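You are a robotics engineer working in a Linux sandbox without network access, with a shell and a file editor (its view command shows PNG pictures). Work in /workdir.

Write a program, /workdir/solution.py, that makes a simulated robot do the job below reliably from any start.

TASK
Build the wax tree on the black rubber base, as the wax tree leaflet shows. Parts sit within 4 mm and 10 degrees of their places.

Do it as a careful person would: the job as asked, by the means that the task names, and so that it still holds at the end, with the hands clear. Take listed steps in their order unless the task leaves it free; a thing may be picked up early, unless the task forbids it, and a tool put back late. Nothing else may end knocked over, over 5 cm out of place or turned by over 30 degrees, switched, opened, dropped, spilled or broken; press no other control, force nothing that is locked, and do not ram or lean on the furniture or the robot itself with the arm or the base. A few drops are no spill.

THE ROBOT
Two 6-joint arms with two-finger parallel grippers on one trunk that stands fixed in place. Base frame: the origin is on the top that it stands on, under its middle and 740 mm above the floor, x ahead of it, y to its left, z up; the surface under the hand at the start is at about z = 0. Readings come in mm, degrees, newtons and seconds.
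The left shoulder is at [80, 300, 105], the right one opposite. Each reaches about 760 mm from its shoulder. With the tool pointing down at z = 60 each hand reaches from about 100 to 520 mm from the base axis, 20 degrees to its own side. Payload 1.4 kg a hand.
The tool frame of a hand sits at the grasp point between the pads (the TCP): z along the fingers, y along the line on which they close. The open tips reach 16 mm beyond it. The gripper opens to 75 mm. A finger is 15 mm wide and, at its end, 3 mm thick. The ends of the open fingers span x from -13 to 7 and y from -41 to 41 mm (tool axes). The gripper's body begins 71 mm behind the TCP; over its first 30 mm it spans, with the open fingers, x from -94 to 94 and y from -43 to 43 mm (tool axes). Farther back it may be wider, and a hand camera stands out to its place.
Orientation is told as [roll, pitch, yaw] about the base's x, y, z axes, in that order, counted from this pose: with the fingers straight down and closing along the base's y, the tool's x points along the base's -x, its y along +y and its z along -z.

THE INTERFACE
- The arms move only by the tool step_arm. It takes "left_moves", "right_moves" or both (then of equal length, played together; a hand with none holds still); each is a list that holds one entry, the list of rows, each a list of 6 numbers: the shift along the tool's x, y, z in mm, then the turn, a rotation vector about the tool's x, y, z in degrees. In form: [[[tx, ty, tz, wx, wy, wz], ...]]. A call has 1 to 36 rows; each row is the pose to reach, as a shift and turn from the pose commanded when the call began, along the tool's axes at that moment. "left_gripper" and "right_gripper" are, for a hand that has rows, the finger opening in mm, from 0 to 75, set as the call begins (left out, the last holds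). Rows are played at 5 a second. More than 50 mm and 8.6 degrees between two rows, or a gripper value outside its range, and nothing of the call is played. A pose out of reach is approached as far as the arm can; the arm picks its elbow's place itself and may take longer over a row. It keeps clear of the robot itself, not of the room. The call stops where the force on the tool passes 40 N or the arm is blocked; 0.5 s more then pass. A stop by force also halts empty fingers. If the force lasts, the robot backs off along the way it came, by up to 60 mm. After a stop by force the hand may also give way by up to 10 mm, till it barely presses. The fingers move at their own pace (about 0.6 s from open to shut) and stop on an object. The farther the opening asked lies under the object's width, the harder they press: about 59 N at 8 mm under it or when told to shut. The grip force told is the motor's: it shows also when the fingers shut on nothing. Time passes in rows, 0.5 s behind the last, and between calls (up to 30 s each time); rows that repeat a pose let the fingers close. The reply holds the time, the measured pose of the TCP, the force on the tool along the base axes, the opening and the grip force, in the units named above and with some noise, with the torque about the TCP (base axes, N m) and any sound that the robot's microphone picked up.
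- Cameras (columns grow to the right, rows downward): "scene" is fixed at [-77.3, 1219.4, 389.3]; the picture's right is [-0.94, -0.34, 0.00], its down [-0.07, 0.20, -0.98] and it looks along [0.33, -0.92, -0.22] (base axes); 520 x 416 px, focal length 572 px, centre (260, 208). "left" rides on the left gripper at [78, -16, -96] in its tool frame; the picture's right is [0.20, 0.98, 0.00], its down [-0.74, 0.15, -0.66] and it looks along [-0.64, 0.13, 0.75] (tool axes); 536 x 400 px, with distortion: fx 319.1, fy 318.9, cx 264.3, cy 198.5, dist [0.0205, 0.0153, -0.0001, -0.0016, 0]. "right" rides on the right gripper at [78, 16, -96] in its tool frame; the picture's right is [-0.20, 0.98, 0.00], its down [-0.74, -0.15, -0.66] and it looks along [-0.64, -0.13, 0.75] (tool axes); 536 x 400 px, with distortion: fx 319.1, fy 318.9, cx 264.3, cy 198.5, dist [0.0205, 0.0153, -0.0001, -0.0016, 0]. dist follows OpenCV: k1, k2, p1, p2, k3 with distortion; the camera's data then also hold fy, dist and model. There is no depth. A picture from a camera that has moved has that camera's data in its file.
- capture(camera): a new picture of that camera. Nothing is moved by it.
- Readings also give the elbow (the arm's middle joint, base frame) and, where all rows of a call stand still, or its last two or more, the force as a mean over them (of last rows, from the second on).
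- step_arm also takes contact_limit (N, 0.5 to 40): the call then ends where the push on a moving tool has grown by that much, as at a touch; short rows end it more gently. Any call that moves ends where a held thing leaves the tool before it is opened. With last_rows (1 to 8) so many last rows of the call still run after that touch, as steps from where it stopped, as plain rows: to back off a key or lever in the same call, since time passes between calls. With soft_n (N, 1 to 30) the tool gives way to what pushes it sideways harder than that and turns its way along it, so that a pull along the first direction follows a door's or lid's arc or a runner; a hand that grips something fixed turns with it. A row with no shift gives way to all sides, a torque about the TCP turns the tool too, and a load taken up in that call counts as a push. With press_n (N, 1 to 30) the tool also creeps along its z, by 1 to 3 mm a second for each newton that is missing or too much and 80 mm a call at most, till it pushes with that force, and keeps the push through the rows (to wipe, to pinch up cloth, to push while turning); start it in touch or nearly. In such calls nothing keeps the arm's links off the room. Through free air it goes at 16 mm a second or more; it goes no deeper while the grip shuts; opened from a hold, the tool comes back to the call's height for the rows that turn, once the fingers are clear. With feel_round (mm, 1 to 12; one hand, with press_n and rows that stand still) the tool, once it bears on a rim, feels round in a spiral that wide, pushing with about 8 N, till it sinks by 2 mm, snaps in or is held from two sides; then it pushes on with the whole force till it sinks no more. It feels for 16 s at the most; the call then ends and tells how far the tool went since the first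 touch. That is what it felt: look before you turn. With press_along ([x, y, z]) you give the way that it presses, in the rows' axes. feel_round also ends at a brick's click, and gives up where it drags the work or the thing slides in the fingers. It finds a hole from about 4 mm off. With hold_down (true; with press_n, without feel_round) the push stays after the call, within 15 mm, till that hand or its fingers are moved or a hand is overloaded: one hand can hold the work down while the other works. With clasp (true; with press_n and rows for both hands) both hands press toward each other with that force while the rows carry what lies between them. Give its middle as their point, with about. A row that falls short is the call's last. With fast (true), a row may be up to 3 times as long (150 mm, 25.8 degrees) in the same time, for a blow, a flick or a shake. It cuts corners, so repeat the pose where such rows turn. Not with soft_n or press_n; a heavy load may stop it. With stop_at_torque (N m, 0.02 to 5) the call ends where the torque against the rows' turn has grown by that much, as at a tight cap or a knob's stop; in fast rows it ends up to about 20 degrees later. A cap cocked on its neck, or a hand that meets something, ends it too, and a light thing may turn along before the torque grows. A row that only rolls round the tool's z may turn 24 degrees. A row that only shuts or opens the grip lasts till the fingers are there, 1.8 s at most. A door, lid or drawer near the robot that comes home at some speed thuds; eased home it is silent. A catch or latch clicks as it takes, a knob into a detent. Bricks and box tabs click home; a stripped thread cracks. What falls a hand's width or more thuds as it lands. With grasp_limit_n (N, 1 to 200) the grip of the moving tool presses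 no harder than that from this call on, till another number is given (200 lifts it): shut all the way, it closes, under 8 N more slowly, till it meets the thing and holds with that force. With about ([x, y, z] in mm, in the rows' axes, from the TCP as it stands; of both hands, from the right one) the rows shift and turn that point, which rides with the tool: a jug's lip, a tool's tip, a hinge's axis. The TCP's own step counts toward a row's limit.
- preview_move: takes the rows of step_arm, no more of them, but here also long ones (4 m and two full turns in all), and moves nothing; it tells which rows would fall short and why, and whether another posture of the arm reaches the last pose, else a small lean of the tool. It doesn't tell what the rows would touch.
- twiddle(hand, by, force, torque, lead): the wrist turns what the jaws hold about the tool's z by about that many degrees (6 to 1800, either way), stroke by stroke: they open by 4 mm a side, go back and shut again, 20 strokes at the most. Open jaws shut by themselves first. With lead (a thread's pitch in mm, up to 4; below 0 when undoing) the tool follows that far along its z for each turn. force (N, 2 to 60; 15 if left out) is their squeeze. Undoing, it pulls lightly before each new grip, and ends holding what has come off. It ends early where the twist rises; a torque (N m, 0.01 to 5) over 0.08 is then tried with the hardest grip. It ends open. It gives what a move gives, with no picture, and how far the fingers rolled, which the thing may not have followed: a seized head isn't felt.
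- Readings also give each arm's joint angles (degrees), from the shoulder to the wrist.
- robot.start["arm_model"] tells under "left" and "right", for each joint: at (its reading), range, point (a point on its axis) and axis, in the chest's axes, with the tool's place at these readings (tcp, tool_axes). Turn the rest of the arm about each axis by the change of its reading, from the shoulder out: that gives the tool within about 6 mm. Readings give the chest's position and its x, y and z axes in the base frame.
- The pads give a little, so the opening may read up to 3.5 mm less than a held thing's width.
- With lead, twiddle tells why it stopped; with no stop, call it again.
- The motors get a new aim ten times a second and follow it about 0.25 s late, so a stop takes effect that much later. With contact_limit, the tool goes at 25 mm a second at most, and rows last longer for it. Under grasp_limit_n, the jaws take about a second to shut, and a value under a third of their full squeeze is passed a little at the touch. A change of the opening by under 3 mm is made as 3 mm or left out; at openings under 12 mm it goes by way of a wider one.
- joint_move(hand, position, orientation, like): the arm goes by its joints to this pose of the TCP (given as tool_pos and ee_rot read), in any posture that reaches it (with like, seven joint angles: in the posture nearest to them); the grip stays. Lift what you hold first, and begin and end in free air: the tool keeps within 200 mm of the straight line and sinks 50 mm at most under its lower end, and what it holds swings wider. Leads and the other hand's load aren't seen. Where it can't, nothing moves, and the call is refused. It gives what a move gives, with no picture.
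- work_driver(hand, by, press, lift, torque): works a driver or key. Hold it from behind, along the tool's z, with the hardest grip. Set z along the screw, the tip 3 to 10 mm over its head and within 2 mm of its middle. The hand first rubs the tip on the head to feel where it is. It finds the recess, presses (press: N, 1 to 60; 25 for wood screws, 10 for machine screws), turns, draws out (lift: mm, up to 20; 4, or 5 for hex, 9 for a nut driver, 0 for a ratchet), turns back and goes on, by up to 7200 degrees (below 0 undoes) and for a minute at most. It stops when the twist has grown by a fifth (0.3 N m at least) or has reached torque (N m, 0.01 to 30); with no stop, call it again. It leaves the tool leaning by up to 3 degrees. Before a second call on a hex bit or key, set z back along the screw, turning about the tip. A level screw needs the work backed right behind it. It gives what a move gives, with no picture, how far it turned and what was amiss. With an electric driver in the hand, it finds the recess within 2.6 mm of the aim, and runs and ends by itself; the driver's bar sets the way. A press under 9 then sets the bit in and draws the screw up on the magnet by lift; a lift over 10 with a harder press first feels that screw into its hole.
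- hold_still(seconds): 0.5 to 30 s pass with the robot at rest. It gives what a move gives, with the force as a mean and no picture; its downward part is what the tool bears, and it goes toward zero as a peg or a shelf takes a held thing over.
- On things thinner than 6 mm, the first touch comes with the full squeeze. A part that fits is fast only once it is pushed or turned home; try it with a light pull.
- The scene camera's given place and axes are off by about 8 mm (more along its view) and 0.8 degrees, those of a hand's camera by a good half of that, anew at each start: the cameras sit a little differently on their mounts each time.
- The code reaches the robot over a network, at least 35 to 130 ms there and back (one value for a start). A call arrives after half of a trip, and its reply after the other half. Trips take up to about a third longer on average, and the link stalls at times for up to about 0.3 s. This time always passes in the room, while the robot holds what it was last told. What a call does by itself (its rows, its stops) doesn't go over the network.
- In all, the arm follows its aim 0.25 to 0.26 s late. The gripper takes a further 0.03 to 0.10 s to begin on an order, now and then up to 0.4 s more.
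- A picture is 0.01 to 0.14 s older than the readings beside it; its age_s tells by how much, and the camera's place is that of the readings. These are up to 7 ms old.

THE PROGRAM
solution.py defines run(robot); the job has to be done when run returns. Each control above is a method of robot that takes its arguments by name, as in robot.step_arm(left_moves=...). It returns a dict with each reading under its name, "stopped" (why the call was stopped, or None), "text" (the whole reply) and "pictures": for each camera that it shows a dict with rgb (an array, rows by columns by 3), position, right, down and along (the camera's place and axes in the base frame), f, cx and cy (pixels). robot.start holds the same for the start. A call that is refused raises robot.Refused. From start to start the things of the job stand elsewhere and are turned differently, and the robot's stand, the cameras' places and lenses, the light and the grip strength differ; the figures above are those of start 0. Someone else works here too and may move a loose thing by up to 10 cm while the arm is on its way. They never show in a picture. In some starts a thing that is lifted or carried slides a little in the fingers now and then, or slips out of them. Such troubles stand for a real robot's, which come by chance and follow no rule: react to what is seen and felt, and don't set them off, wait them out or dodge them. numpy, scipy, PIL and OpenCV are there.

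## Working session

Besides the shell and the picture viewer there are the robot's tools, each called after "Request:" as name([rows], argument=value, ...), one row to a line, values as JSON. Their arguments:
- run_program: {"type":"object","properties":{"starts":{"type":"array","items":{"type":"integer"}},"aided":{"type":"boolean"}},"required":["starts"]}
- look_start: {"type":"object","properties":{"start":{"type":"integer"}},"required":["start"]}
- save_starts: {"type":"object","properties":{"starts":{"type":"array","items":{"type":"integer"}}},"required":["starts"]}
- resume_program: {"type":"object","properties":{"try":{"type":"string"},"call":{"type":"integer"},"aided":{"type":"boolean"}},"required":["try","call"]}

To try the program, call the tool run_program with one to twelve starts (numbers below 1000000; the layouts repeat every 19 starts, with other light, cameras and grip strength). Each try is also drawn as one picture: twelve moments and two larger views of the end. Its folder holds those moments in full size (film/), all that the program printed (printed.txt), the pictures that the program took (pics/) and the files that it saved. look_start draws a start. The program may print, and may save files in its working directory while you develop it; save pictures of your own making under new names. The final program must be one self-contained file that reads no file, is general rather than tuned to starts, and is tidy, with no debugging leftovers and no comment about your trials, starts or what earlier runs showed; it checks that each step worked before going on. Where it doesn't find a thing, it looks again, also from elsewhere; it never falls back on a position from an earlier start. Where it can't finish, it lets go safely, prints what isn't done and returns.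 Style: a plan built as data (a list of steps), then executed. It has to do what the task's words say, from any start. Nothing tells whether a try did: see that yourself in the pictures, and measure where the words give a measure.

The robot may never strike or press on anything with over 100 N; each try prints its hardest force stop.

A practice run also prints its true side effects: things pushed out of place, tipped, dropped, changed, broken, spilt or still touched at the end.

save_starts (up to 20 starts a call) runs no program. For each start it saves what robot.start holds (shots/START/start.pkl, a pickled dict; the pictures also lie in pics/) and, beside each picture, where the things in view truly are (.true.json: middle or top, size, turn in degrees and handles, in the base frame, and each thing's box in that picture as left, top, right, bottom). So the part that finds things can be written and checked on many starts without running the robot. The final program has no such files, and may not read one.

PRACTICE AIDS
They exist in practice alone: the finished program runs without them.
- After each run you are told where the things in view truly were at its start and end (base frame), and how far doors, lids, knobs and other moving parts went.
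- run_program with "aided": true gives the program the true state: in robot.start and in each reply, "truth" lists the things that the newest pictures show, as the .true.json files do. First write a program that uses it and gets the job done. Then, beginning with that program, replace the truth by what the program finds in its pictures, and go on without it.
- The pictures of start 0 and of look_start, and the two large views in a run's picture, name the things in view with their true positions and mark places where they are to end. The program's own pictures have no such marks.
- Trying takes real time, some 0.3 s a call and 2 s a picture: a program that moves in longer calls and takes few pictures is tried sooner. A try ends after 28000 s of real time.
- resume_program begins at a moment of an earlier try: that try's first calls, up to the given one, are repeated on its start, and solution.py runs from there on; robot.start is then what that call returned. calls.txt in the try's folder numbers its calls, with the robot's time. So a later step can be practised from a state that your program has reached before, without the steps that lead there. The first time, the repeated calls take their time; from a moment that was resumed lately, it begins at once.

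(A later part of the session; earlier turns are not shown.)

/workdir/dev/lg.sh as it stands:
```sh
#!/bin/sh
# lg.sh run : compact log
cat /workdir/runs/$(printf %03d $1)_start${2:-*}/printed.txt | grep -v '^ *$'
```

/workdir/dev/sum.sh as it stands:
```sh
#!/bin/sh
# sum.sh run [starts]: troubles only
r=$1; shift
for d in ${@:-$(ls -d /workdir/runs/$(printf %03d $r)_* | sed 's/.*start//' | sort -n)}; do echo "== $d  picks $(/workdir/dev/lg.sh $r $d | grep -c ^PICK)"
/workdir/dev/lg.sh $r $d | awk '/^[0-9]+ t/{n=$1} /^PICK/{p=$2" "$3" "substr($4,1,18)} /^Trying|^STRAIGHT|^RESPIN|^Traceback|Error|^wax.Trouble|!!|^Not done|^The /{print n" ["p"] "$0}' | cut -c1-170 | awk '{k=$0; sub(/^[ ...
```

Request:
run_program(starts=[110,111,112,113,114,115,116,117,118,119,120,121], aided=true)

```text
start 110: the program ran to its end; ended at 1159 s after 870 calls; force stops 0; side effects: none; picture: runs/059_start110/film.png
truly, at the start (base frame, mm): rubber sprue base middle [361.0, -64.0, 13.0], turned 62.0 degrees; wax sprue button middle [180.0, -46.0, 21.0], turned -107.0 degrees; wax runner wheel middle [169.0, 235.0, 29.0], turned -19.0 degrees; wax ring pattern middle [185.0, -277.0, 24.0], turned -79.0 degrees; wax ring pattern middle [230.0, -269.0, 24.0], turned -79.0 degrees; wax ring pattern middle [276.0, -260.0, 24.0], turned -79.0 degrees; wax ring pattern middle [321.0, -252.0, 24.0], turned -79.0 degrees; wax ring pattern middle [366.0, -243.0, 24.0], turned -79.0 degrees; wax runner wheel middle [362.0, 285.0, 29.0], turned -110.0 degrees; wax crescent pattern middle [176.0, -228.0, 20.0], turned -79.0 degrees; wax crescent pattern middle [266.0, -211.0, 20.0], turned -79.0 degrees; wax crescent pattern middle [312.0, -203.0, 20.0],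 turned -79.0 degrees; wax crescent pattern middle [357.0, -194.0, 20.0], turned -79.0 degrees; wax runner wheel middle [521.0, 291.0, 29.0], turned -105.0 degrees; wax star pattern middle [255.0, -127.0, 8.0], turned -6.0 degrees; pronged bar middle [350.0, -374.0, 9.0], turned 0.0 degrees
truly, at the end (base frame, mm): rubber sprue base middle [361.0, -64.0, 13.0], turned 62.0 degrees; wax sprue button middle [361.0, -64.0, 29.0], turned 174.0 degrees; wax runner wheel middle [169.0, 235.0, 29.0], turned -19.0 degrees; wax ring pattern middle [332.0, -75.0, 60.0], turned 112.0 degrees; wax ring pattern middle [175.0, -520.0, 10.0], turned 39.0 degrees; wax ring pattern middle [377.0, -38.0, 60.0], turned -28.0 degrees; wax ring pattern middle [391.0, -71.0, 60.0], turned 76.0 degrees; wax ring pattern middle [341.0, -40.0, 60.0], turned 38.0 degrees; wax runner wheel middle [362.0, -61.0, 67.0], turned 148.0 degrees; wax crescent pattern middle [177.0, -228.0, 20.0], turned -79.0 degrees; wax crescent pattern middle [222.0, -219.0, 20.0], turned -79.0 degrees; wax crescent pattern middle [267.0, -211.0, 20.0], turned -79.0 degrees; wax crescent pattern middle [312.0, -202.0, 20.0], turned -79.0 degrees; wax crescent pattern middle [358.0, -194.0, 20.0], turned -79.0 degrees; wax runner wheel middle [521.0, 291.0, 29.0], turned -105.0 degrees; wax drop pattern middle [313.0, 76.0, 24.0], turned -86.0 degrees

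start 111: the program ran to its end; ended at 3255 s after 2011 calls; force stops 0; side effects: none; picture: runs/059_start111/film.png
truly, at the start (base frame, mm): rubber sprue base middle [337.0, 183.0, 13.0], turned -86.0 degrees; wax sprue button middle [427.0, 229.0, 21.0], turned 10.0 degrees; wax runner wheel middle [276.0, 382.0, 29.0], turned 13.0 degrees; wax ring pattern middle [252.0, 19.0, 24.0], turned -91.0 degrees; wax ring pattern middle [298.0, 18.0, 24.0], turned -91.0 degrees; wax ring pattern middle [344.0, 17.0, 24.0], turned -91.0 degrees; wax ring pattern middle [390.0, 17.0, 24.0], turned -91.0 degrees; wax ring pattern middle [436.0, 16.0, 24.0], turned -91.0 degrees; wax runner wheel middle [97.0, 451.0, 29.0], turned -125.0 degrees; wax crescent pattern middle [253.0, 69.0, 20.0], turned -91.0 degrees; wax crescent pattern middle [299.0, 68.0, 20.0], turned -91.0 degrees; wax crescent pattern middle [345.0, 67.0, 20.0], turned -91.0 degrees; wax crescent pattern middle [391.0, 67.0, 20.0], turned -91.0 degrees; wax crescent pattern middle [437.0, 66.0, 20.0], turned -91.0 degrees; wax runner wheel middle [438.0, 407.0, 29.0], turned -117.0 degrees; wax drop pattern middle [258.0, 300.0, 24.0], turned -90.0 degrees
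truly, at the end (base frame, mm): rubber sprue base middle [337.0, 183.0, 13.0], turned -86.0 degrees; wax runner wheel middle [335.0, 185.0, 66.0], turned -120.0 degrees; wax ring pattern middle [311.0, 199.0, 60.0], turned -117.0 degrees; wax ring pattern middle [314.0, 163.0, 60.0], turned -46.0 degrees; wax runner wheel middle [335.0, 184.0, 158.0], turned -120.0 degrees; wax crescent pattern middle [311.0, 200.0, 102.0], turned 63.0 degrees; wax crescent pattern middle [314.0, 164.0, 102.0], turned -50.0 degrees; wax crescent pattern middle [344.0, 213.0, 102.0], turned -13.0 degrees; wax runner wheel middle [335.0, 185.0, 112.0], turned -121.0 degrees; wax drop pattern middle [368.0, 186.0, 151.0], turned -85.0 degrees; wax drop pattern middle [344.0, 213.0, 151.0], turned -11.0 degrees; wax drop pattern middle [309.0, 198.0, 151.0], turned -106.0 degrees; wax drop pattern middle [350.0, 154.0, 151.0], turned -155.0 degrees; wax star pattern middle [337.0, 182.0, 199.0], turned -82.0 degrees; copper hook middle [238.0, -430.0, 38.0], turned -90.0 degrees; sprue block middle [221.0, 170.0, 9.0], turned -86.0 degrees

start 112: the program ran to its end; ended at 1683 s after 1442 calls; force stops 0; side effects: none; picture: runs/059_start112/film.png
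truly, at the start (base frame, mm): rubber sprue base middle [339.0, -37.0, 13.0], turned -96.0 degrees; wax sprue button middle [147.0, -43.0, 21.0], turned -138.0 degrees; wax runner wheel middle [251.0, 301.0, 29.0], turned -81.0 degrees; wax ring pattern middle [268.0, -273.0, 24.0], turned -92.0 degrees; wax ring pattern middle [314.0, -274.0, 24.0], turned -92.0 degrees; wax ring pattern middle [360.0, -276.0, 24.0], turned -92.0 degrees; wax ring pattern middle [406.0, -277.0, 24.0], turned -92.0 degrees; wax ring pattern middle [452.0, -279.0, 24.0], turned -92.0 degrees; wax runner wheel middle [452.0, -37.0, 29.0], turned -175.0 degrees; wax crescent pattern middle [270.0, -223.0, 20.0], turned -92.0 degrees; wax crescent pattern middle [316.0, -224.0, 20.0], turned -92.0 degrees; wax crescent pattern middle [362.0, -226.0, 20.0], turned -92.0 degrees; wax crescent pattern middle [408.0, -227.0, 20.0], turned -92.0 degrees; wax crescent pattern middle [454.0, -229.0, 20.0], turned -92.0 degrees; wax runner wheel middle [444.0, 302.0, 29.0], turned -14.0 degrees; wax drop pattern middle [166.0, 71.0, 24.0], turned -75.0 degrees
truly, at the end (base frame, mm): rubber sprue base middle [339.0, -37.0, 13.0], turned -96.0 degrees; wax sprue button middle [339.0, -37.0, 28.0], turned 159.0 degrees; wax runner wheel middle [338.0, -40.0, 66.0], turned -25.0 degrees; wax ring pattern middle [335.0, -6.0, 60.0], turned -164.0 degrees; wax ring pattern middle [364.0, -57.0, 60.0], turned -137.0 degrees; wax ring pattern middle [309.0, -32.0, 60.0], turned -101.0 degrees; wax ring pattern middle [326.0, -66.0, 60.0], turned 160.0 degrees; wax runner wheel middle [339.0, -34.0, 158.0], turned -170.0 degrees; wax crescent pattern middle [334.0, -6.0, 102.0], turned -161.0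 degrees; wax crescent pattern middle [326.0, -65.0, 102.0], turned 139.0 degrees; wax crescent pattern middle [309.0, -31.0, 102.0], turned -102.0 degrees; wax runner wheel middle [336.0, -37.0, 112.0], turned -98.0 degrees; wax drop pattern middle [325.0, -65.0, 151.0], turned 153.0 degrees; wax drop pattern middle [308.0, -34.0, 151.0], turned 85.0 degrees; wax drop pattern middle [334.0, -4.0, 151.0], turned 13.0 degrees; wax drop pattern middle [366.0, -23.0, 151.0], turned -68.0 degrees

start 113: the program ran to its end; ended at 2188 s after 1597 calls; force stops 0; side effects: none; picture: runs/059_start113/film.png
truly, at the start (base frame, mm): rubber sprue base middle [381.0, -15.0, 13.0], turned 25.0 degrees; wax runner wheel middle [204.0, 234.0, 29.0], turned -70.0 degrees; wax ring pattern middle [280.0, -227.0, 24.0], turned -84.0 degrees; wax ring pattern middle [326.0, -222.0, 24.0], turned -84.0 degrees; wax ring pattern middle [372.0, -217.0, 24.0], turned -84.0 degrees; wax ring pattern middle [418.0, -212.0, 24.0], turned -84.0 degrees; wax ring pattern middle [463.0, -207.0, 24.0], turned -84.0 degrees; wax runner wheel middle [382.0, 280.0, 29.0], turned -87.0 degrees; wax crescent pattern middle [275.0, -177.0, 20.0], turned -84.0 degrees; wax crescent pattern middle [321.0, -172.0, 20.0], turned -84.0 degrees; wax crescent pattern middle [366.0, -167.0, 20.0], turned -84.0 degrees; wax crescent pattern middle [412.0, -162.0, 20.0], turned -84.0 degrees; wax crescent pattern middle [458.0, -157.0, 20.0], turned -84.0 degrees; wax runner wheel middle [550.0, 281.0, 29.0], turned 168.0 degrees; wax drop pattern middle [237.0, 114.0, 24.0], turned -86.0 degrees; wax drop pattern middle [283.0, 117.0, 24.0], turned -86.0 degrees
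truly, at the end (base frame, mm): rubber sprue base middle [387.0, -21.0, 13.0], turned 26.0 degrees; wax runner wheel middle [388.0, -19.0, 112.0], turned 155.0 degrees; wax ring pattern middle [417.0, -11.0, 60.0], turned -80.0 degrees; wax ring pattern middle [367.0, -45.0, 60.0], turned 143.0 degrees; wax ring pattern middle [403.0, -47.0, 60.0], turned -143.0 degrees; wax ring pattern middle [359.0, -8.0, 60.0], turned -116.0 degrees; wax runner wheel middle [387.0, -18.0, 66.0], turned 176.0 degrees; wax crescent pattern middle [419.0, -25.0, 102.0], turned -91.0 degrees; wax crescent pattern middle [410.0, -52.0, 11.0], turned 157.0 degrees; wax crescent pattern middle [365.0, 1.0, 102.0], turned -56.0 degrees; wax runner wheel middle [390.0, -21.0, 158.0], turned 104.0 degrees; wax drop pattern middle [404.0, -48.0, 151.0], turned -148.0 degrees; wax drop pattern middle [417.0, -14.0, 151.0], turned -77.0 degrees; wax star pattern middle [387.0, -21.0, 199.0], turned 138.0 degrees; pronged bar middle [350.0, -374.0, 9.0], turned 0.0 degrees; pronged bar middle [350.0, -430.0, 9.0], turned 0.0 degrees

start 114: the program ran to its end; ended at 1687 s after 1285 calls; force stops 0; side effects: none; picture: runs/059_start114/film.png
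truly, at the start (base frame, mm): rubber sprue base middle [385.0, 41.0, 13.0], turned 142.0 degrees; wax runner wheel middle [281.0, 267.0, 29.0], turned -57.0 degrees; wax ring pattern middle [384.0, -181.0, 24.0], turned -96.0 degrees; wax ring pattern middle [430.0, -186.0, 24.0], turned -96.0 degrees; wax ring pattern middle [475.0, -190.0, 24.0], turned -96.0 degrees; wax runner wheel middle [416.0, 433.0, 29.0], turned -86.0 degrees; wax crescent pattern middle [343.0, -127.0, 20.0], turned -96.0 degrees; wax crescent pattern middle [389.0, -132.0, 20.0], turned -96.0 degrees; wax crescent pattern middle [435.0, -136.0, 20.0], turned -96.0 degrees; wax crescent pattern middle [480.0, -141.0, 20.0], turned -96.0 degrees; wax runner wheel middle [419.0, 335.0, 29.0], turned -81.0 degrees; wax drop pattern middle [244.0, 166.0, 24.0], turned -87.0 degrees; wax drop pattern middle [290.0, 169.0, 24.0], turned -87.0 degrees; wax drop pattern middle [336.0, 171.0, 24.0], turned -87.0 degrees; wax drop pattern middle [382.0, 174.0, 24.0], turned -87.0 degrees; wax drop pattern middle [427.0, 177.0, 24.0], turned -87.0 degrees
truly, at the end (base frame, mm): rubber sprue base middle [385.0, 41.0, 13.0], turned 142.0 degrees; wax sprue button middle [385.0, 41.0, 28.0], turned -16.0 degrees; wax runner wheel middle [383.0, 39.0, 66.0], turned -34.0 degrees; wax ring pattern middle [414.0, 52.0, 60.0], turned -69.0 degrees; wax ring pattern middle [384.0, 72.0, 60.0], turned -178.0 degrees; wax ring pattern middle [355.0, 50.0, 60.0], turned 79.0 degrees; wax runner wheel middle [384.0, 44.0, 158.0], turned -178.0 degrees; wax crescent pattern middle [414.0, 51.0, 102.0], turned -73.0 degrees; wax crescent pattern middle [384.0, 72.0, 102.0], turned -179.0 degrees;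 wax runner wheel middle [382.0, 42.0, 112.0], turned -108.0 degrees; wax drop pattern middle [404.0, 16.0, 151.0], turned -139.0 degrees; wax drop pattern middle [414.0, 50.0, 151.0], turned -67.0 degrees; wax drop pattern middle [385.0, 72.0, 151.0], turned -3.0 degrees; wax star pattern middle [384.0, 41.0, 199.0], turned 144.0 degrees; pronged bar middle [350.0, -330.0, 9.0], turned 0.0 degrees; pronged bar middle [350.0, -274.0, 9.0], turned 0.0 degrees

start 115: the program ran to its end; ended at 1174 s after 891 calls; force stops 0; side effects: none; picture: runs/059_start115/film.png
truly, at the start (base frame, mm): rubber sprue base middle [365.0, 10.0, 13.0], turned -90.0 degrees; wax sprue button middle [408.0, 95.0, 21.0], turned 163.0 degrees; wax runner wheel middle [198.0, 305.0, 29.0], turned -34.0 degrees; wax ring pattern middle [182.0, -194.0, 24.0], turned -82.0 degrees; wax ring pattern middle [228.0, -188.0, 24.0], turned -82.0 degrees; wax ring pattern middle [273.0, -182.0, 24.0], turned -82.0 degrees; wax ring pattern middle [319.0, -176.0, 24.0], turned -82.0 degrees; wax ring pattern middle [364.0, -170.0, 24.0], turned -82.0 degrees; wax runner wheel middle [154.0, 172.0, 29.0], turned -49.0 degrees; wax crescent pattern middle [221.0, -138.0, 20.0], turned -82.0 degrees; wax crescent pattern middle [267.0, -132.0, 20.0], turned -82.0 degrees; wax crescent pattern middle [312.0, -126.0, 20.0], turned -82.0 degrees; wax crescent pattern middle [358.0, -120.0, 20.0], turned -82.0 degrees; wax runner wheel middle [327.0, 329.0, 29.0], turned 153.0 degrees; wax drop pattern middle [258.0, 176.0, 24.0], turned -94.0 degrees; wax drop pattern middle [396.0, 166.0, 24.0], turned -94.0 degrees
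truly, at the end (base frame, mm): rubber sprue base middle [365.0, 10.0, 13.0], turned -90.0 degrees; wax sprue button middle [364.0, 10.0, 29.0], turned -173.0 degrees; wax runner wheel middle [198.0, 305.0, 29.0], turned -34.0 degrees; wax ring pattern middle [334.0, 19.0, 60.0], turned -99.0 degrees; wax ring pattern middle [315.0, 361.0, 10.0], turned 131.0 degrees; wax ring pattern middle [363.0, 40.0, 60.0], turned -177.0 degrees; wax crescent pattern middle [176.0, -145.0, 20.0], turned -82.0 degrees; wax crescent pattern middle [222.0, -138.0, 20.0], turned -82.0 degrees; wax crescent pattern middle [267.0, -132.0, 20.0], turned -82.0 degrees; wax crescent pattern middle [313.0, -126.0, 20.0], turned -82.0 degrees; wax crescent pattern middle [358.0, -120.0, 20.0], turned -82.0 degrees; wax runner wheel middle [366.0, 8.0, 67.0], turned 40.0 degrees; wax drop pattern middle [258.0, 176.0, 24.0], turned -94.0 degrees; wax drop pattern middle [304.0, 172.0, 24.0], turned -94.0 degrees; wax drop pattern middle [350.0, 169.0, 24.0], turned -94.0 degrees; wax drop pattern middle [396.0, 166.0, 24.0], turned -94.0 degrees

start 116: the program ran to its end; ended at 2340 s after 1625 calls; force stops 1, the hardest at 71 N; side effects: none; picture: runs/059_start116/film.png
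truly, at the start (base frame, mm): rubber sprue base middle [375.0, 365.0, 13.0], turned 49.0 degrees; wax sprue button middle [103.0, 146.0, 21.0], turned 23.0 degrees; wax ring pattern middle [282.0, 132.0, 24.0], turned -83.0 degrees; wax ring pattern middle [327.0, 137.0, 24.0], turned -83.0 degrees; wax ring pattern middle [373.0, 143.0, 24.0], turned -83.0 degrees; wax ring pattern middle [419.0, 148.0, 24.0], turned -83.0 degrees; wax ring pattern middle [464.0, 153.0, 24.0], turned -83.0 degrees; wax runner wheel middle [295.0, 592.0, 29.0], turned -88.0 degrees; wax crescent pattern middle [276.0, 182.0, 20.0], turned -83.0 degrees; wax crescent pattern middle [322.0, 187.0, 20.0], turned -83.0 degrees; wax crescent pattern middle [367.0, 192.0, 20.0], turned -83.0 degrees; wax crescent pattern middle [413.0, 198.0, 20.0], turned -83.0 degrees; wax crescent pattern middle [459.0, 203.0, 20.0], turned -83.0 degrees; wax runner wheel middle [416.0, 628.0, 29.0], turned -83.0 degrees; wax drop pattern middle [283.0, 492.0, 24.0], turned -90.0 degrees; wax drop pattern middle [329.0, 492.0, 24.0], turned -90.0 degrees
truly, at the end (base frame, mm): rubber sprue base middle [377.0, 362.0, 13.0], turned 49.0 degrees; wax runner wheel middle [379.0, 360.0, 158.0], turned 48.0 degrees; wax ring pattern middle [371.0, 394.0, 60.0], turned 15.0 degrees; wax ring pattern middle [348.0, 368.0, 60.0], turned -3.0 degrees; wax ring pattern middle [361.0, 335.0, 60.0], turned -21.0 degrees; wax runner wheel middle [376.0, 366.0, 66.0], turned -170.0 degrees; wax crescent pattern middle [404.0, 378.0, 102.0], turned -61.0 degrees; wax crescent pattern middle [346.0, 367.0, 102.0], turned -99.0 degrees; wax crescent pattern middle [373.0, 393.0, 102.0], turned 6.0 degrees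; wax runner wheel middle [374.0, 363.0, 112.0], turned -98.0 degrees; wax drop pattern middle [400.0, 341.0, 151.0], turned -131.0 degrees; wax drop pattern middle [363.0, 336.0, 151.0], turned -28.0 degrees; wax drop pattern middle [403.0, 378.0, 151.0], turned -64.0 degrees; wax drop pattern middle [370.0, 393.0, 151.0], turned 11.0 degrees; wax drop pattern middle [346.0, 366.0, 151.0], turned -98.0 degrees; wax star pattern middle [377.0, 363.0, 199.0], turned 11.0 degrees

start 117: the program ran to its end; ended at 2366 s after 1679 calls; force stops 0; side effects: none; picture: runs/059_start117/film.png
truly, at the start (base frame, mm): rubber sprue base middle [374.0, -38.0, 13.0], turned -166.0 degrees; wax sprue button middle [156.0, -22.0, 21.0], turned -140.0 degrees; wax runner wheel middle [168.0, 272.0, 29.0], turned -138.0 degrees; wax ring pattern middle [391.0, -255.0, 24.0], turned -82.0 degrees; wax runner wheel middle [371.0, 263.0, 29.0], turned 75.0 degrees; wax crescent pattern middle [383.0, -206.0, 20.0], turned -82.0 degrees; wax runner wheel middle [535.0, 275.0, 29.0], turned -109.0 degrees; wax drop pattern middle [169.0, 88.0, 24.0], turned -92.0 degrees; wax drop pattern middle [215.0, 87.0, 24.0], turned -92.0 degrees; wax star pattern middle [270.0, 8.0, 24.0], turned -104.0 degrees; pronged bar middle [350.0, -374.0, 9.0], turned 0.0 degrees; wide pattern board middle [296.0, -244.0, 7.0], turned -82.0 degrees; pronged bar middle [350.0, -430.0, 9.0], turned 0.0 degrees; pronged bar middle [350.0, -486.0, 9.0], turned 0.0 degrees; narrow pattern board middle [260.0, 85.0, 7.0], turned -92.0 degrees; wax tree leaflet middle [599.0, -83.0, 133.0], turned -88.0 degrees
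truly, at the end (base frame, mm): rubber sprue base middle [379.0, -35.0, 13.0], turned -166.0 degrees; wax runner wheel middle [377.0, -37.0, 158.0], turned -47.0 degrees; wax ring pattern middle [394.0, -61.0, 60.0], turned 31.0 degrees; wax runner wheel middle [382.0, -34.0, 66.0], turned 98.0 degrees; wax drop pattern middle [411.0, -30.0, 151.0], turned -85.0 degrees; wax drop pattern middle [356.0, -56.0, 151.0], turned -46.0 degrees; wax drop pattern middle [384.0, -6.0, 151.0], turned -11.0 degrees; wax star pattern middle [379.0, -35.0, 199.0], turned -45.0 degrees; wide pattern board middle [298.0, -244.0, 7.0], turned -82.0 degrees; pronged bar middle [350.0, -374.0, 9.0], turned 0.0 degrees; pronged bar middle [350.0, -430.0, 9.0], turned 0.0 degrees; narrow pattern board middle [265.0, 86.0, 7.0], turned -92.0 degrees; pronged bar middle [350.0, -486.0, 9.0], turned 0.0 degrees; sprue block middle [225.0, -30.0, 9.0], turned -90.0 degrees; copper hook middle [238.0, -630.0, 38.0], turned -90.0 degrees; hook block middle [225.0, -660.0, 10.0], turned -90.0 degrees

start 118: the program ran to its end; ended at 4268 s after 2544 calls; force stops 2, the hardest at 40 N; side effects: wax block was pushed out of place; picture: runs/059_start118/film.png
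truly, at the start (base frame, mm): rubber sprue base middle [373.0, 230.0, 13.0], turned 76.0 degrees; wax sprue button middle [322.0, 585.0, 21.0], turned 32.0 degrees; wax runner wheel middle [32.0, 469.0, 29.0], turned -107.0 degrees; wax ring pattern middle [247.0, 29.0, 24.0], turned -82.0 degrees; wax ring pattern middle [293.0, 35.0, 24.0], turned -82.0 degrees; wax ring pattern middle [339.0, 42.0, 24.0], turned -82.0 degrees; wax ring pattern middle [384.0, 48.0, 24.0], turned -82.0 degrees; wax ring pattern middle [430.0, 54.0, 24.0], turned -82.0 degrees; wax runner wheel middle [312.0, 513.0, 29.0], turned -99.0 degrees; wax crescent pattern middle [241.0, 79.0, 20.0], turned -82.0 degrees; wax crescent pattern middle [286.0, 85.0, 20.0], turned -82.0 degrees; wax crescent pattern middle [332.0, 91.0, 20.0], turned -82.0 degrees; wax crescent pattern middle [423.0, 104.0, 20.0], turned -82.0 degrees; wax runner wheel middle [449.0, 561.0, 29.0], turned 12.0 degrees; wax drop pattern middle [165.0, 403.0, 24.0], turned -100.0 degrees; wax drop pattern middle [210.0, 395.0, 24.0], turned -100.0 degrees
truly, at the end (base frame, mm): rubber sprue base middle [373.0, 230.0, 13.0], turned 76.0 degrees; wax runner wheel middle [375.0, 233.0, 112.0], turned 132.0 degrees; wax ring pattern middle [402.0, 217.0, 60.0], turned 57.0 degrees; wax ring pattern middle [396.0, 250.0, 60.0], turned -50.0 degrees; wax ring pattern middle [344.0, 225.0, 60.0], turned -78.0 degrees; wax ring pattern middle [361.0, 260.0, 60.0], turned 30.0 degrees; wax runner wheel middle [370.0, 230.0, 66.0], turned -83.0 degrees; wax crescent pattern middle [342.0, 227.0, 102.0], turned 109.0 degrees; wax crescent pattern middle [396.0, 251.0, 102.0], turned 142.0 degrees; wax crescent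 pattern middle [400.0, 215.0, 102.0], turned 47.0 degrees; wax crescent pattern middle [366.0, 200.0, 102.0], turned 5.0 degrees; wax crescent pattern middle [360.0, 259.0, 102.0], turned 23.0 degrees; wax runner wheel middle [145.0, 553.0, 29.0], turned 77.0 degrees; wax drop pattern middle [149.0, 234.0, 3.0], turned -76.0 degrees; wax drop pattern middle [213.0, 413.0, 24.0], turned -99.0 degrees; wax drop pattern middle [157.0, 580.0, 22.0], turned -35.0 degrees

start 119: the program ran to its end; ended at 2000 s after 1418 calls; force stops 0; side effects: none; picture: runs/059_start119/film.png
truly, at the start (base frame, mm): rubber sprue base middle [339.0, -26.0, 13.0], turned 97.0 degrees; wax sprue button middle [128.0, -169.0, 21.0], turned 70.0 degrees; wax ring pattern middle [257.0, -242.0, 24.0], turned -90.0 degrees; wax ring pattern middle [303.0, -242.0, 24.0], turned -90.0 degrees; wax ring pattern middle [349.0, -242.0, 24.0], turned -90.0 degrees; wax ring pattern middle [395.0, -242.0, 24.0], turned -90.0 degrees; wax ring pattern middle [441.0, -243.0, 24.0], turned -90.0 degrees; wax runner wheel middle [285.0, 278.0, 29.0], turned -67.0 degrees; wax crescent pattern middle [258.0, -192.0, 20.0], turned -90.0 degrees; wax crescent pattern middle [304.0, -192.0, 20.0], turned -90.0 degrees; wax crescent pattern middle [350.0, -192.0, 20.0], turned -90.0 degrees; wax crescent pattern middle [396.0, -192.0, 20.0], turned -90.0 degrees; wax crescent pattern middle [442.0, -193.0, 20.0], turned -90.0 degrees; wax runner wheel middle [489.0, 296.0, 29.0], turned -104.0 degrees; wax drop pattern middle [249.0, 126.0, 24.0], turned -89.0 degrees; wax drop pattern middle [295.0, 126.0, 24.0], turned -89.0 degrees
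truly, at the end (base frame, mm): rubber sprue base middle [339.0, -26.0, 13.0], turned 97.0 degrees; wax sprue button middle [339.0, -26.0, 28.0], turned 28.0 degrees; wax runner wheel middle [337.0, -28.0, 158.0], turned -37.0 degrees; wax ring pattern middle [369.0, -15.0, 60.0], turned -73.0 degrees; wax ring pattern middle [320.0, -51.0, 60.0], turned 142.0 degrees; wax ring pattern middle [356.0, -52.0, 60.0], turned 33.0 degrees; wax runner wheel middle [339.0, -23.0, 66.0], turned 179.0 degrees; wax crescent pattern middle [341.0, 6.0, 102.0], turned 178.0 degrees; wax crescent pattern middle [369.0, -18.0, 102.0], turned -74.0 degrees; wax crescent pattern middle [319.0, -50.0, 102.0], turned 139.0 degrees; wax crescent pattern middle [355.0, -48.0, 11.0], turned -155.0 degrees; wax runner wheel middle [339.0, -23.0, 112.0], turned 177.0 degrees; wax drop pattern middle [356.0, -51.0, 151.0], turned -144.0 degrees; wax drop pattern middle [368.0, -17.0, 151.0], turned -73.0 degrees; wax drop pattern middle [319.0, -49.0, 151.0], turned -35.0 degrees; wax drop pattern middle [310.0, -15.0, 151.0], turned -110.0 degrees

start 120: the program ran to its end; ended at 1829 s after 1358 calls; force stops 0; side effects: none; picture: runs/059_start120/film.png
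truly, at the start (base frame, mm): rubber sprue base middle [356.0, 237.0, 13.0], turned -124.0 degrees; wax runner wheel middle [128.0, 481.0, 29.0], turned 130.0 degrees; wax ring pattern middle [170.0, 29.0, 24.0], turned -80.0 degrees; wax ring pattern middle [216.0, 37.0, 24.0], turned -80.0 degrees; wax ring pattern middle [261.0, 45.0, 24.0], turned -80.0 degrees; wax ring pattern middle [306.0, 53.0, 24.0], turned -80.0 degrees; wax ring pattern middle [352.0, 61.0, 24.0], turned -80.0 degrees; wax crescent pattern middle [162.0, 79.0, 20.0], turned -80.0 degrees; wax crescent pattern middle [207.0, 87.0, 20.0], turned -80.0 degrees; wax crescent pattern middle [253.0, 94.0, 20.0], turned -80.0 degrees; wax crescent pattern middle [298.0, 102.0, 20.0], turned -80.0 degrees; wax crescent pattern middle [343.0, 110.0, 20.0], turned -80.0 degrees; wax runner wheel middle [476.0, 535.0, 29.0], turned -129.0 degrees; wax drop pattern middle [319.0, 378.0, 24.0], turned -93.0 degrees; wax drop pattern middle [365.0, 375.0, 24.0], turned -93.0 degrees; wax drop pattern middle [411.0, 373.0, 24.0], turned -93.0 degrees
truly, at the end (base frame, mm): rubber sprue base middle [356.0, 237.0, 13.0], turned -124.0 degrees; wax runner wheel middle [358.0, 234.0, 158.0], turned 28.0 degrees; wax ring pattern middle [372.0, 211.0, 60.0], turned 31.0 degrees; wax ring pattern middle [387.0, 242.0, 60.0], turned -84.0 degrees; wax ring pattern middle [334.0, 214.0, 60.0], turned -43.0 degrees; wax ring pattern middle [328.0, 252.0, 60.0], turned 68.0 degrees; wax runner wheel middle [359.0, 237.0, 66.0], turned 100.0 degrees; wax crescent pattern middle [335.0, 214.0, 102.0], turned -44.0 degrees; wax crescent pattern middle [387.0, 242.0, 102.0], turned -81.0 degrees; wax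 crescent pattern middle [360.0, 267.0, 102.0], turned -6.0 degrees; wax crescent pattern middle [327.0, 251.0, 102.0], turned 42.0 degrees; wax runner wheel middle [357.0, 239.0, 112.0], turned 173.0 degrees; wax drop pattern middle [359.0, 267.0, 151.0], turned 173.0 degrees; wax drop pattern middle [388.0, 244.0, 151.0], turned 96.0 degrees; wax drop pattern middle [373.0, 210.0, 151.0], turned 28.0 degrees; wax drop pattern middle [336.0, 214.0, 151.0], turned -43.0 degrees

start 121: the program ran to its end; ended at 2273 s after 1673 calls; force stops 0; side effects: none; picture: runs/059_start121/film.png
truly, at the start (base frame, mm): rubber sprue base middle [290.0, 70.0, 13.0], turned -90.0 degrees; wax runner wheel middle [215.0, 347.0, 29.0], turned 37.0 degrees; wax ring pattern middle [200.0, -142.0, 24.0], turned -72.0 degrees; wax ring pattern middle [244.0, -128.0, 24.0], turned -72.0 degrees; wax ring pattern middle [288.0, -114.0, 24.0], turned -72.0 degrees; wax ring pattern middle [331.0, -101.0, 24.0], turned -72.0 degrees; wax ring pattern middle [375.0, -87.0, 24.0], turned -72.0 degrees; wax runner wheel middle [400.0, 88.0, 29.0], turned -83.0 degrees; wax crescent pattern middle [185.0, -94.0, 20.0], turned -72.0 degrees; wax crescent pattern middle [229.0, -81.0, 20.0], turned -72.0 degrees; wax crescent pattern middle [273.0, -67.0, 20.0], turned -72.0 degrees; wax crescent pattern middle [316.0, -53.0, 20.0], turned -72.0 degrees; wax crescent pattern middle [360.0, -39.0, 20.0], turned -72.0 degrees; wax runner wheel middle [476.0, 370.0, 29.0], turned -112.0 degrees; wax drop pattern middle [262.0, 222.0, 24.0], turned -100.0 degrees; wax drop pattern middle [307.0, 214.0, 24.0], turned -100.0 degrees
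truly, at the end (base frame, mm): rubber sprue base middle [290.0, 70.0, 13.0], turned -90.0 degrees; wax runner wheel middle [287.0, 71.0, 66.0], turned -113.0 degrees; wax ring pattern middle [293.0, 101.0, 60.0], turned -7.0 degrees; wax ring pattern middle [320.0, 75.0, 60.0], turned -82.0 degrees; wax ring pattern middle [263.0, 81.0, 60.0], turned 80.0 degrees; wax runner wheel middle [288.0, 68.0, 158.0], turned -41.0 degrees; wax crescent pattern middle [321.0, 76.0, 102.0], turned -74.0 degrees; wax crescent pattern middle [293.0, 101.0, 102.0], turned -6.0 degrees; wax crescent pattern middle [261.0, 83.0, 102.0], turned -116.0 degrees; wax crescent pattern middle [269.0, 47.0, 102.0], turned 138.0 degrees; wax runner wheel middle [290.0, 73.0, 112.0], turned 174.0 degrees; wax drop pattern middle [304.0, 43.0, 151.0], turned -154.0 degrees; wax drop pattern middle [261.0, 82.0, 151.0], turned -115.0 degrees; wax drop pattern middle [320.0, 77.0, 151.0], turned -75.0 degrees; wax drop pattern middle [271.0, 46.0, 151.0], turned 138.0 degrees; wax drop pattern middle [294.0, 100.0, 151.0], turned -10.0 degrees
```

```bash
cd /workdir; for s in 110 111 112 113 114 115 116 117 118 119 120 121; do f=runs/059_start$s/printed.txt; echo "== $s drops $(grep -c '!! DROP' $f) sweeps $(grep -c SWEEP $f) retries $(grep -c '^Trying' $f): $(grep -E '^Not done|^The wax|Error' $f | head -2 | tr '\n' ' ')"; done; dev/sum.sh 59 110 115 | grep -v -E 'joints allow|stops so far' | cut -c1-150
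```

```text
== 110 drops 2 sweeps 0 retries 7: Not done: set the rings into the first wheel. Not done: set the second wheel on the first. 
== 111 drops 4 sweeps 2 retries 11: Not done: set the drops into the third wheel. 
== 112 drops 4 sweeps 2 retries 4: Not done: set the crescents into the second wheel. 
== 113 drops 4 sweeps 1 retries 11: Not done: set the second wheel on the first. Not done: set the crescents into the second wheel. 
== 114 drops 3 sweeps 4 retries 5: The wax tree stands as the leaflet shows it. 
== 115 drops 2 sweeps 0 retries 2: Not done: set the rings into the first wheel. Not done: set the second wheel on the first. 
== 116 drops 4 sweeps 7 retries 11: Not done: set the rings into the first wheel. 
== 117 drops 4 sweeps 3 retries 10: Not done: set the rings into the first wheel. Not done: set the drops into the third wheel. 
== 118 drops 3 sweeps 10 retries 24: Not done: set the rings into the first wheel. Not done: set the crescents into the second wheel. 
== 119 drops 4 sweeps 1 retries 11: Not done: set the crescents into the second wheel. 
== 120 drops 4 sweeps 2 retries 9: Not done: set the crescents into the second wheel. 
== 121 drops 4 sweeps 1 retries 9: Not done: set the rings into the first wheel. 
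== 110  picks 29
204 [188 right ring(180.3,-274.7,]    !! DROP 206 ring [ 270.8  -173.24   63.59]
204 [188 right ring(180.3,-274.7,] Trying again: dropped on purpose.
224 [214 right ring(267.2,-163.3,] Trying again: the ring is not where it should be.
252 [214 right ring(267.2,-163.3,] Trying again: the ring sits badly in the hand.
282 [278 right ring(83.2,-507.9,2] Trying again: the ring is not where it should be.
493 [477 right ring(224.9,-265.6,]    !! DROP 495 ring [ 274.29 -254.44   75.45]
493 [477 right ring(224.9,-265.6,] Trying again: dropped on purpose.
509 [503 right ring(282.2,-253.5,] Trying again: the ring is not where it should be.
   x2
867 [848 right ring(186.4,-508.6,] Not done: set the rings into the first wheel.
867 [848 right ring(186.4,-508.6,] Not done: set the second wheel on the first.
867 [848 right ring(186.4,-508.6,] Not done: set the crescents into the second wheel.
867 [848 right ring(186.4,-508.6,] Not done: set the third wheel on the second.
867 [848 right ring(186.4,-508.6,] Not done: set the drops into the third wheel.
867 [848 right ring(186.4,-508.6,] Not done: set the star on top.
TREE bu +0/0 | wh +3/0 | ri -2/1 +0/0 -0/1 +4/0
== 115  picks 33
59 [47 left button(413.8,94.7,]    !! DROP 60 button [386.5   39.36  63.56]
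59 [47 left button(413.8,94.7,] Trying again: dropped on purpose.
327 [315 right ring(232.5,-187.2,]    !! DROP 329 ring [ 303.49 -141.41   86.95]
327 [315 right ring(232.5,-187.2,] Trying again: dropped on purpose.
889 [870 left ring(332.8,347.0,9] Not done: set the rings into the first wheel.
889 [870 left ring(332.8,347.0,9] Not done: set the second wheel on the first.
889 [870 left ring(332.8,347.0,9] Not done: set the crescents into the second wheel.
889 [870 left ring(332.8,347.0,9] Not done: set the third wheel on the second.
889 [870 left ring(332.8,347.0,9] Not done: set the drops into the third wheel.
889 [870 left ring(332.8,347.0,9] Not done: set the star on top.
TREE bu +0/0 | wh +1/0 | ri +5/7 -3/6 -1/6 -1/8
```

```bash
cd /workdir; for s in 110 115; do echo == $s; grep -E 'Trying|SWEEP|PICK|DROP|choose|in hand' runs/059_start$s/printed.txt | cut -c1-120 | awk '/^choose/{c=$0;next} /^in hand/{print "        "$0; next} {print $0" | "c; c=""}' | tail -32; done
```

```text
== 110
PICK 548 right ring(136.2,-510.5,10.5 y23 l91.0 e2 m0) width 6.244208859530488 tilt 106 | choose cost 51 relay 5.3 s
        in hand [-0.95 -0.25  0.36  0.62 -1.72  1.24]
PICK 570 right ring(181.2,-503.7,10.5 y-69 l90.8 e5 m0) width 6.471647143493385 tilt 91 | choose cost 50 relay 4.8 s
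        in hand [-0.29 -1.19  2.62 -2.06  0.93  2.74]
PICK 589 right ring(190.0,-510.2,10.7 y-158 l92.3 e6 m0) width 6.108934521112246 tilt 92 | choose cost 50 relay 11.4 s
        in hand [ 0.27 -0.73  0.13 -0.92 -2.55  1.24]
PICK 610 right ring(188.8,-511.1,10.7 y-115 l91.3 e7 m0) width 6.404527904138945 tilt 91 | choose cost 50 relay 7.2 s
        in hand [-0.14 -1.02  2.19 -2.38 -1.72  2.32]
PICK 631 right ring(189.3,-512.0,10.5 y-124 l91.0 e7 m0) width 6.240277008752287 tilt 91 | choose cost 50 relay 6.1 s
        in hand [ 0.56 -0.45 -0.75 -1.15 -1.61  3.02]
PICK 650 right ring(189.4,-510.6,11.1 y-118 l92.0 e7 m0) width 6.504880673807975 tilt 92 | choose cost 50 relay 16.6 s
        in hand [ 0.01 -0.75  0.65 -1.58 -2.24  2.16]
PICK 669 right ring(190.2,-511.1,11.3 y-136 l92.2 e7 m0) width 6.261967100218271 tilt 92 | choose cost 50 relay 13.5 s
        in hand [-0.63 -1.04  3.03 -1.13 -1.3   1.03]
PICK 690 right ring(190.3,-508.4,11.5 y-107 l91.3 e7 m0) width 6.513373533027448 tilt 91 | choose cost 50 relay 15.0 s
        in hand [-0.95 -0.94  2.59 -1.89 -2.03  1.67]
PICK 707 right ring(187.0,-509.7,12.0 y-131 l92.9 e7 m0) width 6.422309951994521 tilt 93 | choose cost 50 relay 10.3 s
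        in hand [-0.06 -1.44  2.51 -1.55 -3.8  -1.74]
PICK 726 right ring(187.6,-510.3,11.8 y-148 l92.6 e7 m0) width 6.078280690240945 tilt 93 | choose cost 50 relay 19.6 s
        in hand [-0.38 -0.94  2.73 -0.27 -2.72  0.71]
PICK 745 right ring(187.5,-508.5,11.5 y-125 l91.7 e7 m0) width 6.228687732015942 tilt 92 | choose cost 50 relay 9.4 s
        in hand [-0.11 -0.3   0.58 -1.57 -3.26  3.86]
PICK 766 right ring(188.6,-506.9,10.5 y-79 l90.4 e7 m0) width 6.2830585126467895 tilt 90 | choose cost 50 relay 12.1 s
        in hand [-0.54 -0.55  0.24 -1.73 -2.18  3.69]
PICK 785 right ring(186.6,-508.4,10.6 y-95 l90.8 e7 m0) width 6.343692690660305 tilt 91 | choose cost 50 relay 8.8 s
        in hand [-0.86 -1.05  1.24 -1.53 -3.74  1.59]
PICK 806 right ring(188.8,-508.4,10.8 y-103 l91.2 e7 m0) width 6.391408199110742 tilt 91 | choose cost 50 relay 7.6 s
        in hand [ 0.09 -1.17  0.68 -0.16 -3.15 -0.64]
PICK 825 right ring(187.5,-508.6,12.0 y-125 l92.6 e7 m0) width 6.3231784881368185 tilt 93 | choose cost 50 relay 15.0 s
        in hand [ 1.23 -1.21  1.38 -1.69 -0.05 -0.76]
PICK 848 right ring(186.4,-508.6,10.9 y-140 l90.6 e7 m0) width 6.046133898152789 tilt 91 | choose cost 50 relay 6.9 s
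        in hand [ 0.11 -0.53  1.81 -0.66  1.05  2.98]
== 115
PICK 558 left ring(318.3,383.0,9.0 y80 l89.0 e7 m0) width 6.146335763736431 tilt -89 | choose cost 91 relay 5.2 s
        in hand [ 0.85  0.4  -0.6   0.81 -1.73  0.24]
PICK 577 left ring(319.7,382.7,9.9 y62 l89.2 e7 m0) width 6.215495787433213 tilt -89 | choose cost 91 relay 7.8 s
        in hand [ 1.78  0.65 -1.08  1.91 -4.7   0.71]
PICK 598 left ring(318.6,381.1,9.3 y77 l87.9 e7 m0) width 6.287815990652916 tilt -88 | choose cost 91 relay 5.2 s
        in hand [ 1.51  0.6  -0.36  1.98 -4.57  0.78]
PICK 621 left ring(319.3,381.0,9.1 y70 l89.2 e7 m0) width 6.171424625471275 tilt -89 | choose cost 91 relay 16.7 s
        in hand [ 1.81  0.28 -1.27  0.79 -2.3   0.08]
PICK 642 left ring(318.1,382.4,9.7 y51 l88.8 e7 m0) width 6.449992065730896 tilt -89 | choose cost 91 relay 11.8 s
        in hand [ 2.17  0.75 -0.22  2.95 -5.22  0.92]
PICK 661 left ring(317.0,383.6,9.5 y18 l89.8 e7 m0) width 6.3205491895396335 tilt -90 | choose cost 91 relay 15.1 s
        in hand [ 1.61  0.4  -0.63  1.27 -1.89  0.18]
PICK 682 left ring(317.4,383.2,9.9 y49 l89.5 e7 m0) width 6.247731986063911 tilt -89 | choose cost 91 relay 21.2 s
        in hand [ 0.23  0.16 -0.32  0.42 -1.13  1.16]
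PICK 703 left ring(317.1,384.2,10.0 y50 l89.1 e7 m0) width 6.3778437461611475 tilt -89 | choose cost 91 relay 9.1 s
        in hand [-0.09  0.32 -0.64  0.46 -1.57  0.28]
PICK 722 left ring(319.4,383.0,10.1 y49 l89.2 e7 m0) width 6.3487394554289835 tilt -89 | choose cost 91 relay 12.5 s
        in hand [-0.25  0.09  0.74  0.79 -2.37  2.6 ]
PICK 741 left ring(316.2,382.2,9.9 y82 l88.4 e7 m0) width 6.227628162828978 tilt -88 | choose cost 91 relay 9.0 s
        in hand [ 1.5   0.48 -0.09  1.49 -2.74  0.38]
PICK 762 left ring(317.4,382.4,9.1 y67 l88.9 e7 m0) width 6.290455612224946 tilt -89 | choose cost 91 relay 9.4 s
        in hand [ 1.97  0.47  0.11  1.49 -0.18  0.11]
PICK 785 left ring(316.2,379.9,9.9 y70 l88.2 e7 m0) width 6.435424757566466 tilt 88 | choose cost 91 relay 15.4 s
        in hand [-0.95 -0.25  1.71 -1.35 -0.13 -3.01]
PICK 808 left ring(269.0,234.4,11.1 y69 l94.4 e8 m0) width 6.118493346958701 tilt 94 | choose cost 91 relay 7.2 s
        in hand [ 0.71  0.49 -0.46 -0.12 -3.17  0.52]
PICK 828 left ring(264.5,397.0,11.6 y-85 l93.6 e8 m0) width 6.2063796327337855 tilt -94 | choose cost 91 relay 15.5 s
        in hand [-0.42 -0.03 -1.47 -0.77  1.61 -0.24]
PICK 848 left ring(316.3,382.7,11.4 y41 l89.7 e8 m0) width 6.2314105977841905 tilt -90 | choose cost 91 relay 6.7 s
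        in hand [ 0.62  0.17 -0.28 -0.18 -0.   -0.07]
PICK 870 left ring(332.8,347.0,9.9 y-118 l89.3 e9 m0) width 6.744442605829761 tilt -89 | choose cost 91 relay 7.1 s
        in hand [ 1.15  0.5   1.31  1.36 -2.39  0.37]
```

```bash
cd /workdir; dev/sum.sh 59 111 112 113 116 | grep -v -E 'joints allow|stops so far|on purpose' | sed -E 's/\[[0-9]+ (left|right) [^ ]*\]//' | cut -c1-150
```

```text
== 111  picks 32
269     !! DROP 271 ring [331.13 176.03 131.05]
446     !! DROP 447 wheel [396.44 248.27 111.69]
446     !! 448 step_arm {'heard': 'thud'}
620     !! 621 step_arm {'stopped': 'stopped in row 9 (left hand): the held thing left the tool; the commanded pose is now the measured one',
620  Trying again: stopped in row 9 (left hand): the held thing left the tool; the commanded pose is now the measured one.
987     !! DROP 989 drop [450.59 299.27  90.05]
1006     !! SWEEP 1006 drop(359.8,269.5,1.8 y13 l95.1 e2 m0) (10, 'left', array([346., 255.,  17.]), array([423., 235.,  17.]), 20) 2.0 s
1114  Trying again: the drop is not where it should be.
1205     !! DROP 1207 drop [386.82 222.67 184.45]
1205     !! 1208 step_arm {'heard': 'thud'}
1411  Trying again: no way is seen to set the drops into the third wheel.
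   x3
1701  Trying again: the star sits badly in the hand.
1710     !! 1711 step_arm {'stopped': 'stopped in row 5 (left hand): the held thing left the tool; the commanded pose is now the measured on
1724     !! SWEEP 1724 star(345.3,260.9,10.4 y-56 l82.9 e2 m0) (-16, 'left', array([356., 262.,  18.]), array([259., 236.,  18.]), 20) 0.5 s
1837  Trying again: no way is seen to set the star on top.
2006  Not done: set the drops into the third wheel.
TREE bu +0/0 | wh +2/0 | ri +3/0 +1/1 +1/0 -1/0 -1/0 | wh -1/0 | cr +1/0 +5/7 +0/0 +3/8 -1/7 | wh +0/0 | dr +0/0 -1/0 +1/0 +13/6 | st +3/0
== 112  picks 35
52     !! DROP 53 button [166.19 -49.01  60.39]
161     !! DROP 163 ring [343.73 -61.29 124.88]
458  STRAIGHTEN 458 ring [ 0.67 -0.09  7.    6.67]
469  STRAIGHTENED 469 ring [ 0.35 -0.45  3.08  2.35]
907     !! DROP 909 drop [208.58  85.22  81.41]
1096  RESPIN 1099 drop [ 3.47 -0.67 -6.59]
1103  STRAIGHTEN 1103 drop [  2.12  -0.23   3.55 -20.21]
1153  STRAIGHTENED 1153 drop [ 0.59 -0.43  4.15  1.92]
1166     !! DROP 1167 star [283.98  28.47 189.54]
1166     !! 1168 step_arm {'heard': 'thud'}
1177     !! SWEEP 1177 star(274.9,5.5,5.1 y58 l52.1 e2 m0) ('inf', 'left', array([267.,  -7.,  18.]), array([344.,  38.,  18.]), 45) 1.4 s
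1217  STRAIGHTEN 1217 wheel [  0.37  -0.26   0.87 -15.62]
1260  STRAIGHTENED 1260 wheel [ 0.1  -0.26  0.18 -1.32]
1260  STRAIGHTEN 1260 drop [ 0.68 -0.62  6.77 23.71]
1290  STRAIGHTENED 1290 drop [ 0.3  -0.26  4.18 -0.5 ]
1292  STRAIGHTEN 1292 drop [ 0.38  0.3   6.92 18.97]
1312  STRAIGHTENED 1312 drop [  0.22  -0.75   5.84 -12.46]
1312  STRAIGHTEN 1312 drop [  0.22  -0.75   5.84 -12.46]
1322  STRAIGHTENED 1322 drop [ 0.53 -0.49  5.26  1.08]
1322  STRAIGHTEN 1322 drop [ 0.37 -0.4   0.38 22.46]
1345  STRAIGHTENED 1345 drop [ 0.27 -0.33  0.76 -1.76]
1345     !! SWEEP 1345 star(123.6,-83.0,13.8 y-77 l104.4 e2 m0) (-28, 'right', array([ 88., -64.,  18.]), array([ 132., -140.,   18.]), 22)
1439  Not done: set the crescents into the second wheel.
TREE bu +0/0 | wh -2/0 | ri -3/6 -4/7 +4/6 -3/8 +4/1 | wh -1/0 | cr -3/8 -16/0 +3/2 -5/8 +10/0 | wh -1/0 | dr +0/0 +5/8 -6/5 +3/7 +4/6 | st +0/0
== 113  picks 33
476     !! DROP 478 crescent [ 340.01 -123.33  110.69]
476     !! 479 step_arm {'heard': 'thud'}
628     !! DROP 630 crescent [395.51 -66.25 125.52]
628     !! 631 step_arm {'heard': 'thud'}
686  Trying again: no way is seen to set the crescents into the second wheel.
   x3
938     !! DROP 940 drop [311.77  63.32 156.84]
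938     !! 941 step_arm {'heard': 'thud'}
966     !! SWEEP 966 drop(305.6,-24.1,4.5 y-179 l91.8 e6 m0) (-32, 'right', array([300., -35.,  17.]), array([300.,  60.,  17.]), 20) 1.9 s
996     !! moved 998 rubber sprue base [381. -15.  13.] [383. -17.  13.]
996  Trying again: the fingers did not close on the drop.
   x2
1049  RESPIN 1051 crescent [ 3.24  9.74 64.27]
1051  RESPIN 1053 crescent [ 2.74 11.93  3.2 ]
1068  STRAIGHTEN 1068 wheel [ 0.39 -0.2   0.36 -7.61]
1095  STRAIGHTENED 1095 wheel [ 1.21 -0.99  0.56 -3.31]
1106     !! moved 1107 rubber sprue base [384. -18.  13.] [387. -21.  13.]
1264  STRAIGHTEN 1264 wheel [ 0.23 -0.16  0.08 -4.13]
1290  STRAIGHTENED 1290 wheel [ 0.32 -0.12  0.48 -0.12]
1341     !! DROP 1343 drop [343.71  -7.48 273.07]
1341     !! 1344 step_arm {'heard': 'thud, thud'}
1373  Trying again: the drop is not where it should be.
1410  Trying again: the fingers did not close on the drop.
1515  STRAIGHTEN 1515 drop [ 0.7  -0.22  7.93 13.88]
1538  STRAIGHTENED 1538 drop [ 0.31 -0.35  0.81 -0.91]
1594  Not done: set the second wheel on the first.
1594  Not done: set the crescents into the second wheel.
TREE bu -0/0 | wh -2/0 | ri -0/7 +2/3 +5/1 -4/8 -2/8 | wh -21/0 | cr +77/8 -5/1 +7/6 +5/8 | wh -1/1 | dr +4/6 +0/0 -0/0 +1/3 -5/4 | st -2/0
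== 116  picks 34
101     !! DROP 102 button [100.06 134.72 139.9 ]
101     !! 103 step_arm {'heard': 'thud'}
173     !! DROP 174 wheel [359.41 376.5   91.81]
184     !! SWEEP 184 wheel(352.3,398.8,39.5 y-144 l129.4 e2 m0) (-30, 'left', array([380., 434.,  18.]), array([273., 406.,  18.]), 20) 0.9 s
445  Trying again: the right arm has no free way.
686     !! DROP 688 crescent [324.57 221.07 108.11]
686     !! 689 step_arm {'heard': 'thud'}
702     !! SWEEP 702 crescent(320.4,221.3,2.5 y-84 l87.8 e2 m0) (-17, 'left', array([280., 217.,  17.]), array([357., 237.,  17.]), 10) 2.0 s
707     !! 708 step_arm {'stopped': 'stopped in row 9 (left hand): the force on the tool passed its limit at 71 N (the readings are from afte
707  Trying again: stopped in row 9 (left hand): the force on the tool passed its limit at 71 N (the readings are from after the stop); the c
879  Trying again: the crescent does not find its seat.
890     !! 894 ['right hand out of reach, approached as far as the arm can: row 6 (row 6: the arm would meet the other arm; short by 22.0 mm 
890  Trying again: the right arm does not reach its goal.
976  STRAIGHTEN 976 crescent [ 0.28 -0.31  0.06  7.13]
993  STRAIGHTENED 993 crescent [ 0.53 -0.33  0.15  0.34]
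1007  Trying again: the wheel is not where it should be.
1021  RESPIN 1024 ring [ -8.69  -2.48 -82.76]
1235     !! DROP 1237 drop [466.12 490.26 113.4 ]
1248     !! SWEEP 1248 drop(405.2,457.4,2.9 y73 l93.7 e2 m0) (-4, 'left', array([446., 453.,  18.]), array([364., 453.,  18.]), 22) 0.2 s
1260     !! SWEEP 1260 drop(382.2,415.7,3.7 y-138 l91.7 e2 m0) (-24, 'left', array([384., 439.,  17.]), array([304., 439.,  17.]), 20) 0.4 s
1271     !! SWEEP 1271 drop(348.5,421.1,3.7 y-90 l86.1 e2 m0) (-29, 'left', array([333., 436.,  17.]), array([276., 379.,  17.]), 20) 0.7 s
1284     !! SWEEP 1284 drop(311.5,404.1,7.4 y-30 l106.7 e2 m0) ('inf', 'left', array([294., 376.,  18.]), array([350., 432.,  18.]), 45) 1.1
1287  Trying again: the drop is not where it should be.
1294     !! SWEEP 1294 drop(309.7,404.6,10.2 y-36 l108.5 e2 m0) (99, 'left', array([294., 360.,  18.]), array([316., 440.,  18.]), 45) 0.8 s
1324     !! moved 1326 rubber sprue base [375. 365.  13.] [376. 363.  13.]
1324  Trying again: the fingers did not close on the drop.
1534  STRAIGHTEN 1534 drop [ 0.72 -0.11  8.18 -6.06]
1547  STRAIGHTENED 1547 drop [ 0.73 -0.22  8.27 -4.92]
1547  STRAIGHTEN 1547 drop [  0.39  -0.36   0.24 -10.52]
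1564  STRAIGHTENED 1564 drop [ 0.27 -0.3   0.37 -1.65]
1619  Not done: set the rings into the first wheel.
TREE bu -0/0 | wh -0/0 | ri -87/7 +4/7 +1/8 -4/8 +5/1 | wh -1/0 | cr -2/0 +1/7 +1/0 -4/8 -1/4 | wh +1/0 | dr -3/0 -1/0 -2/0 -5/8 +1/0 | st +1/0
```

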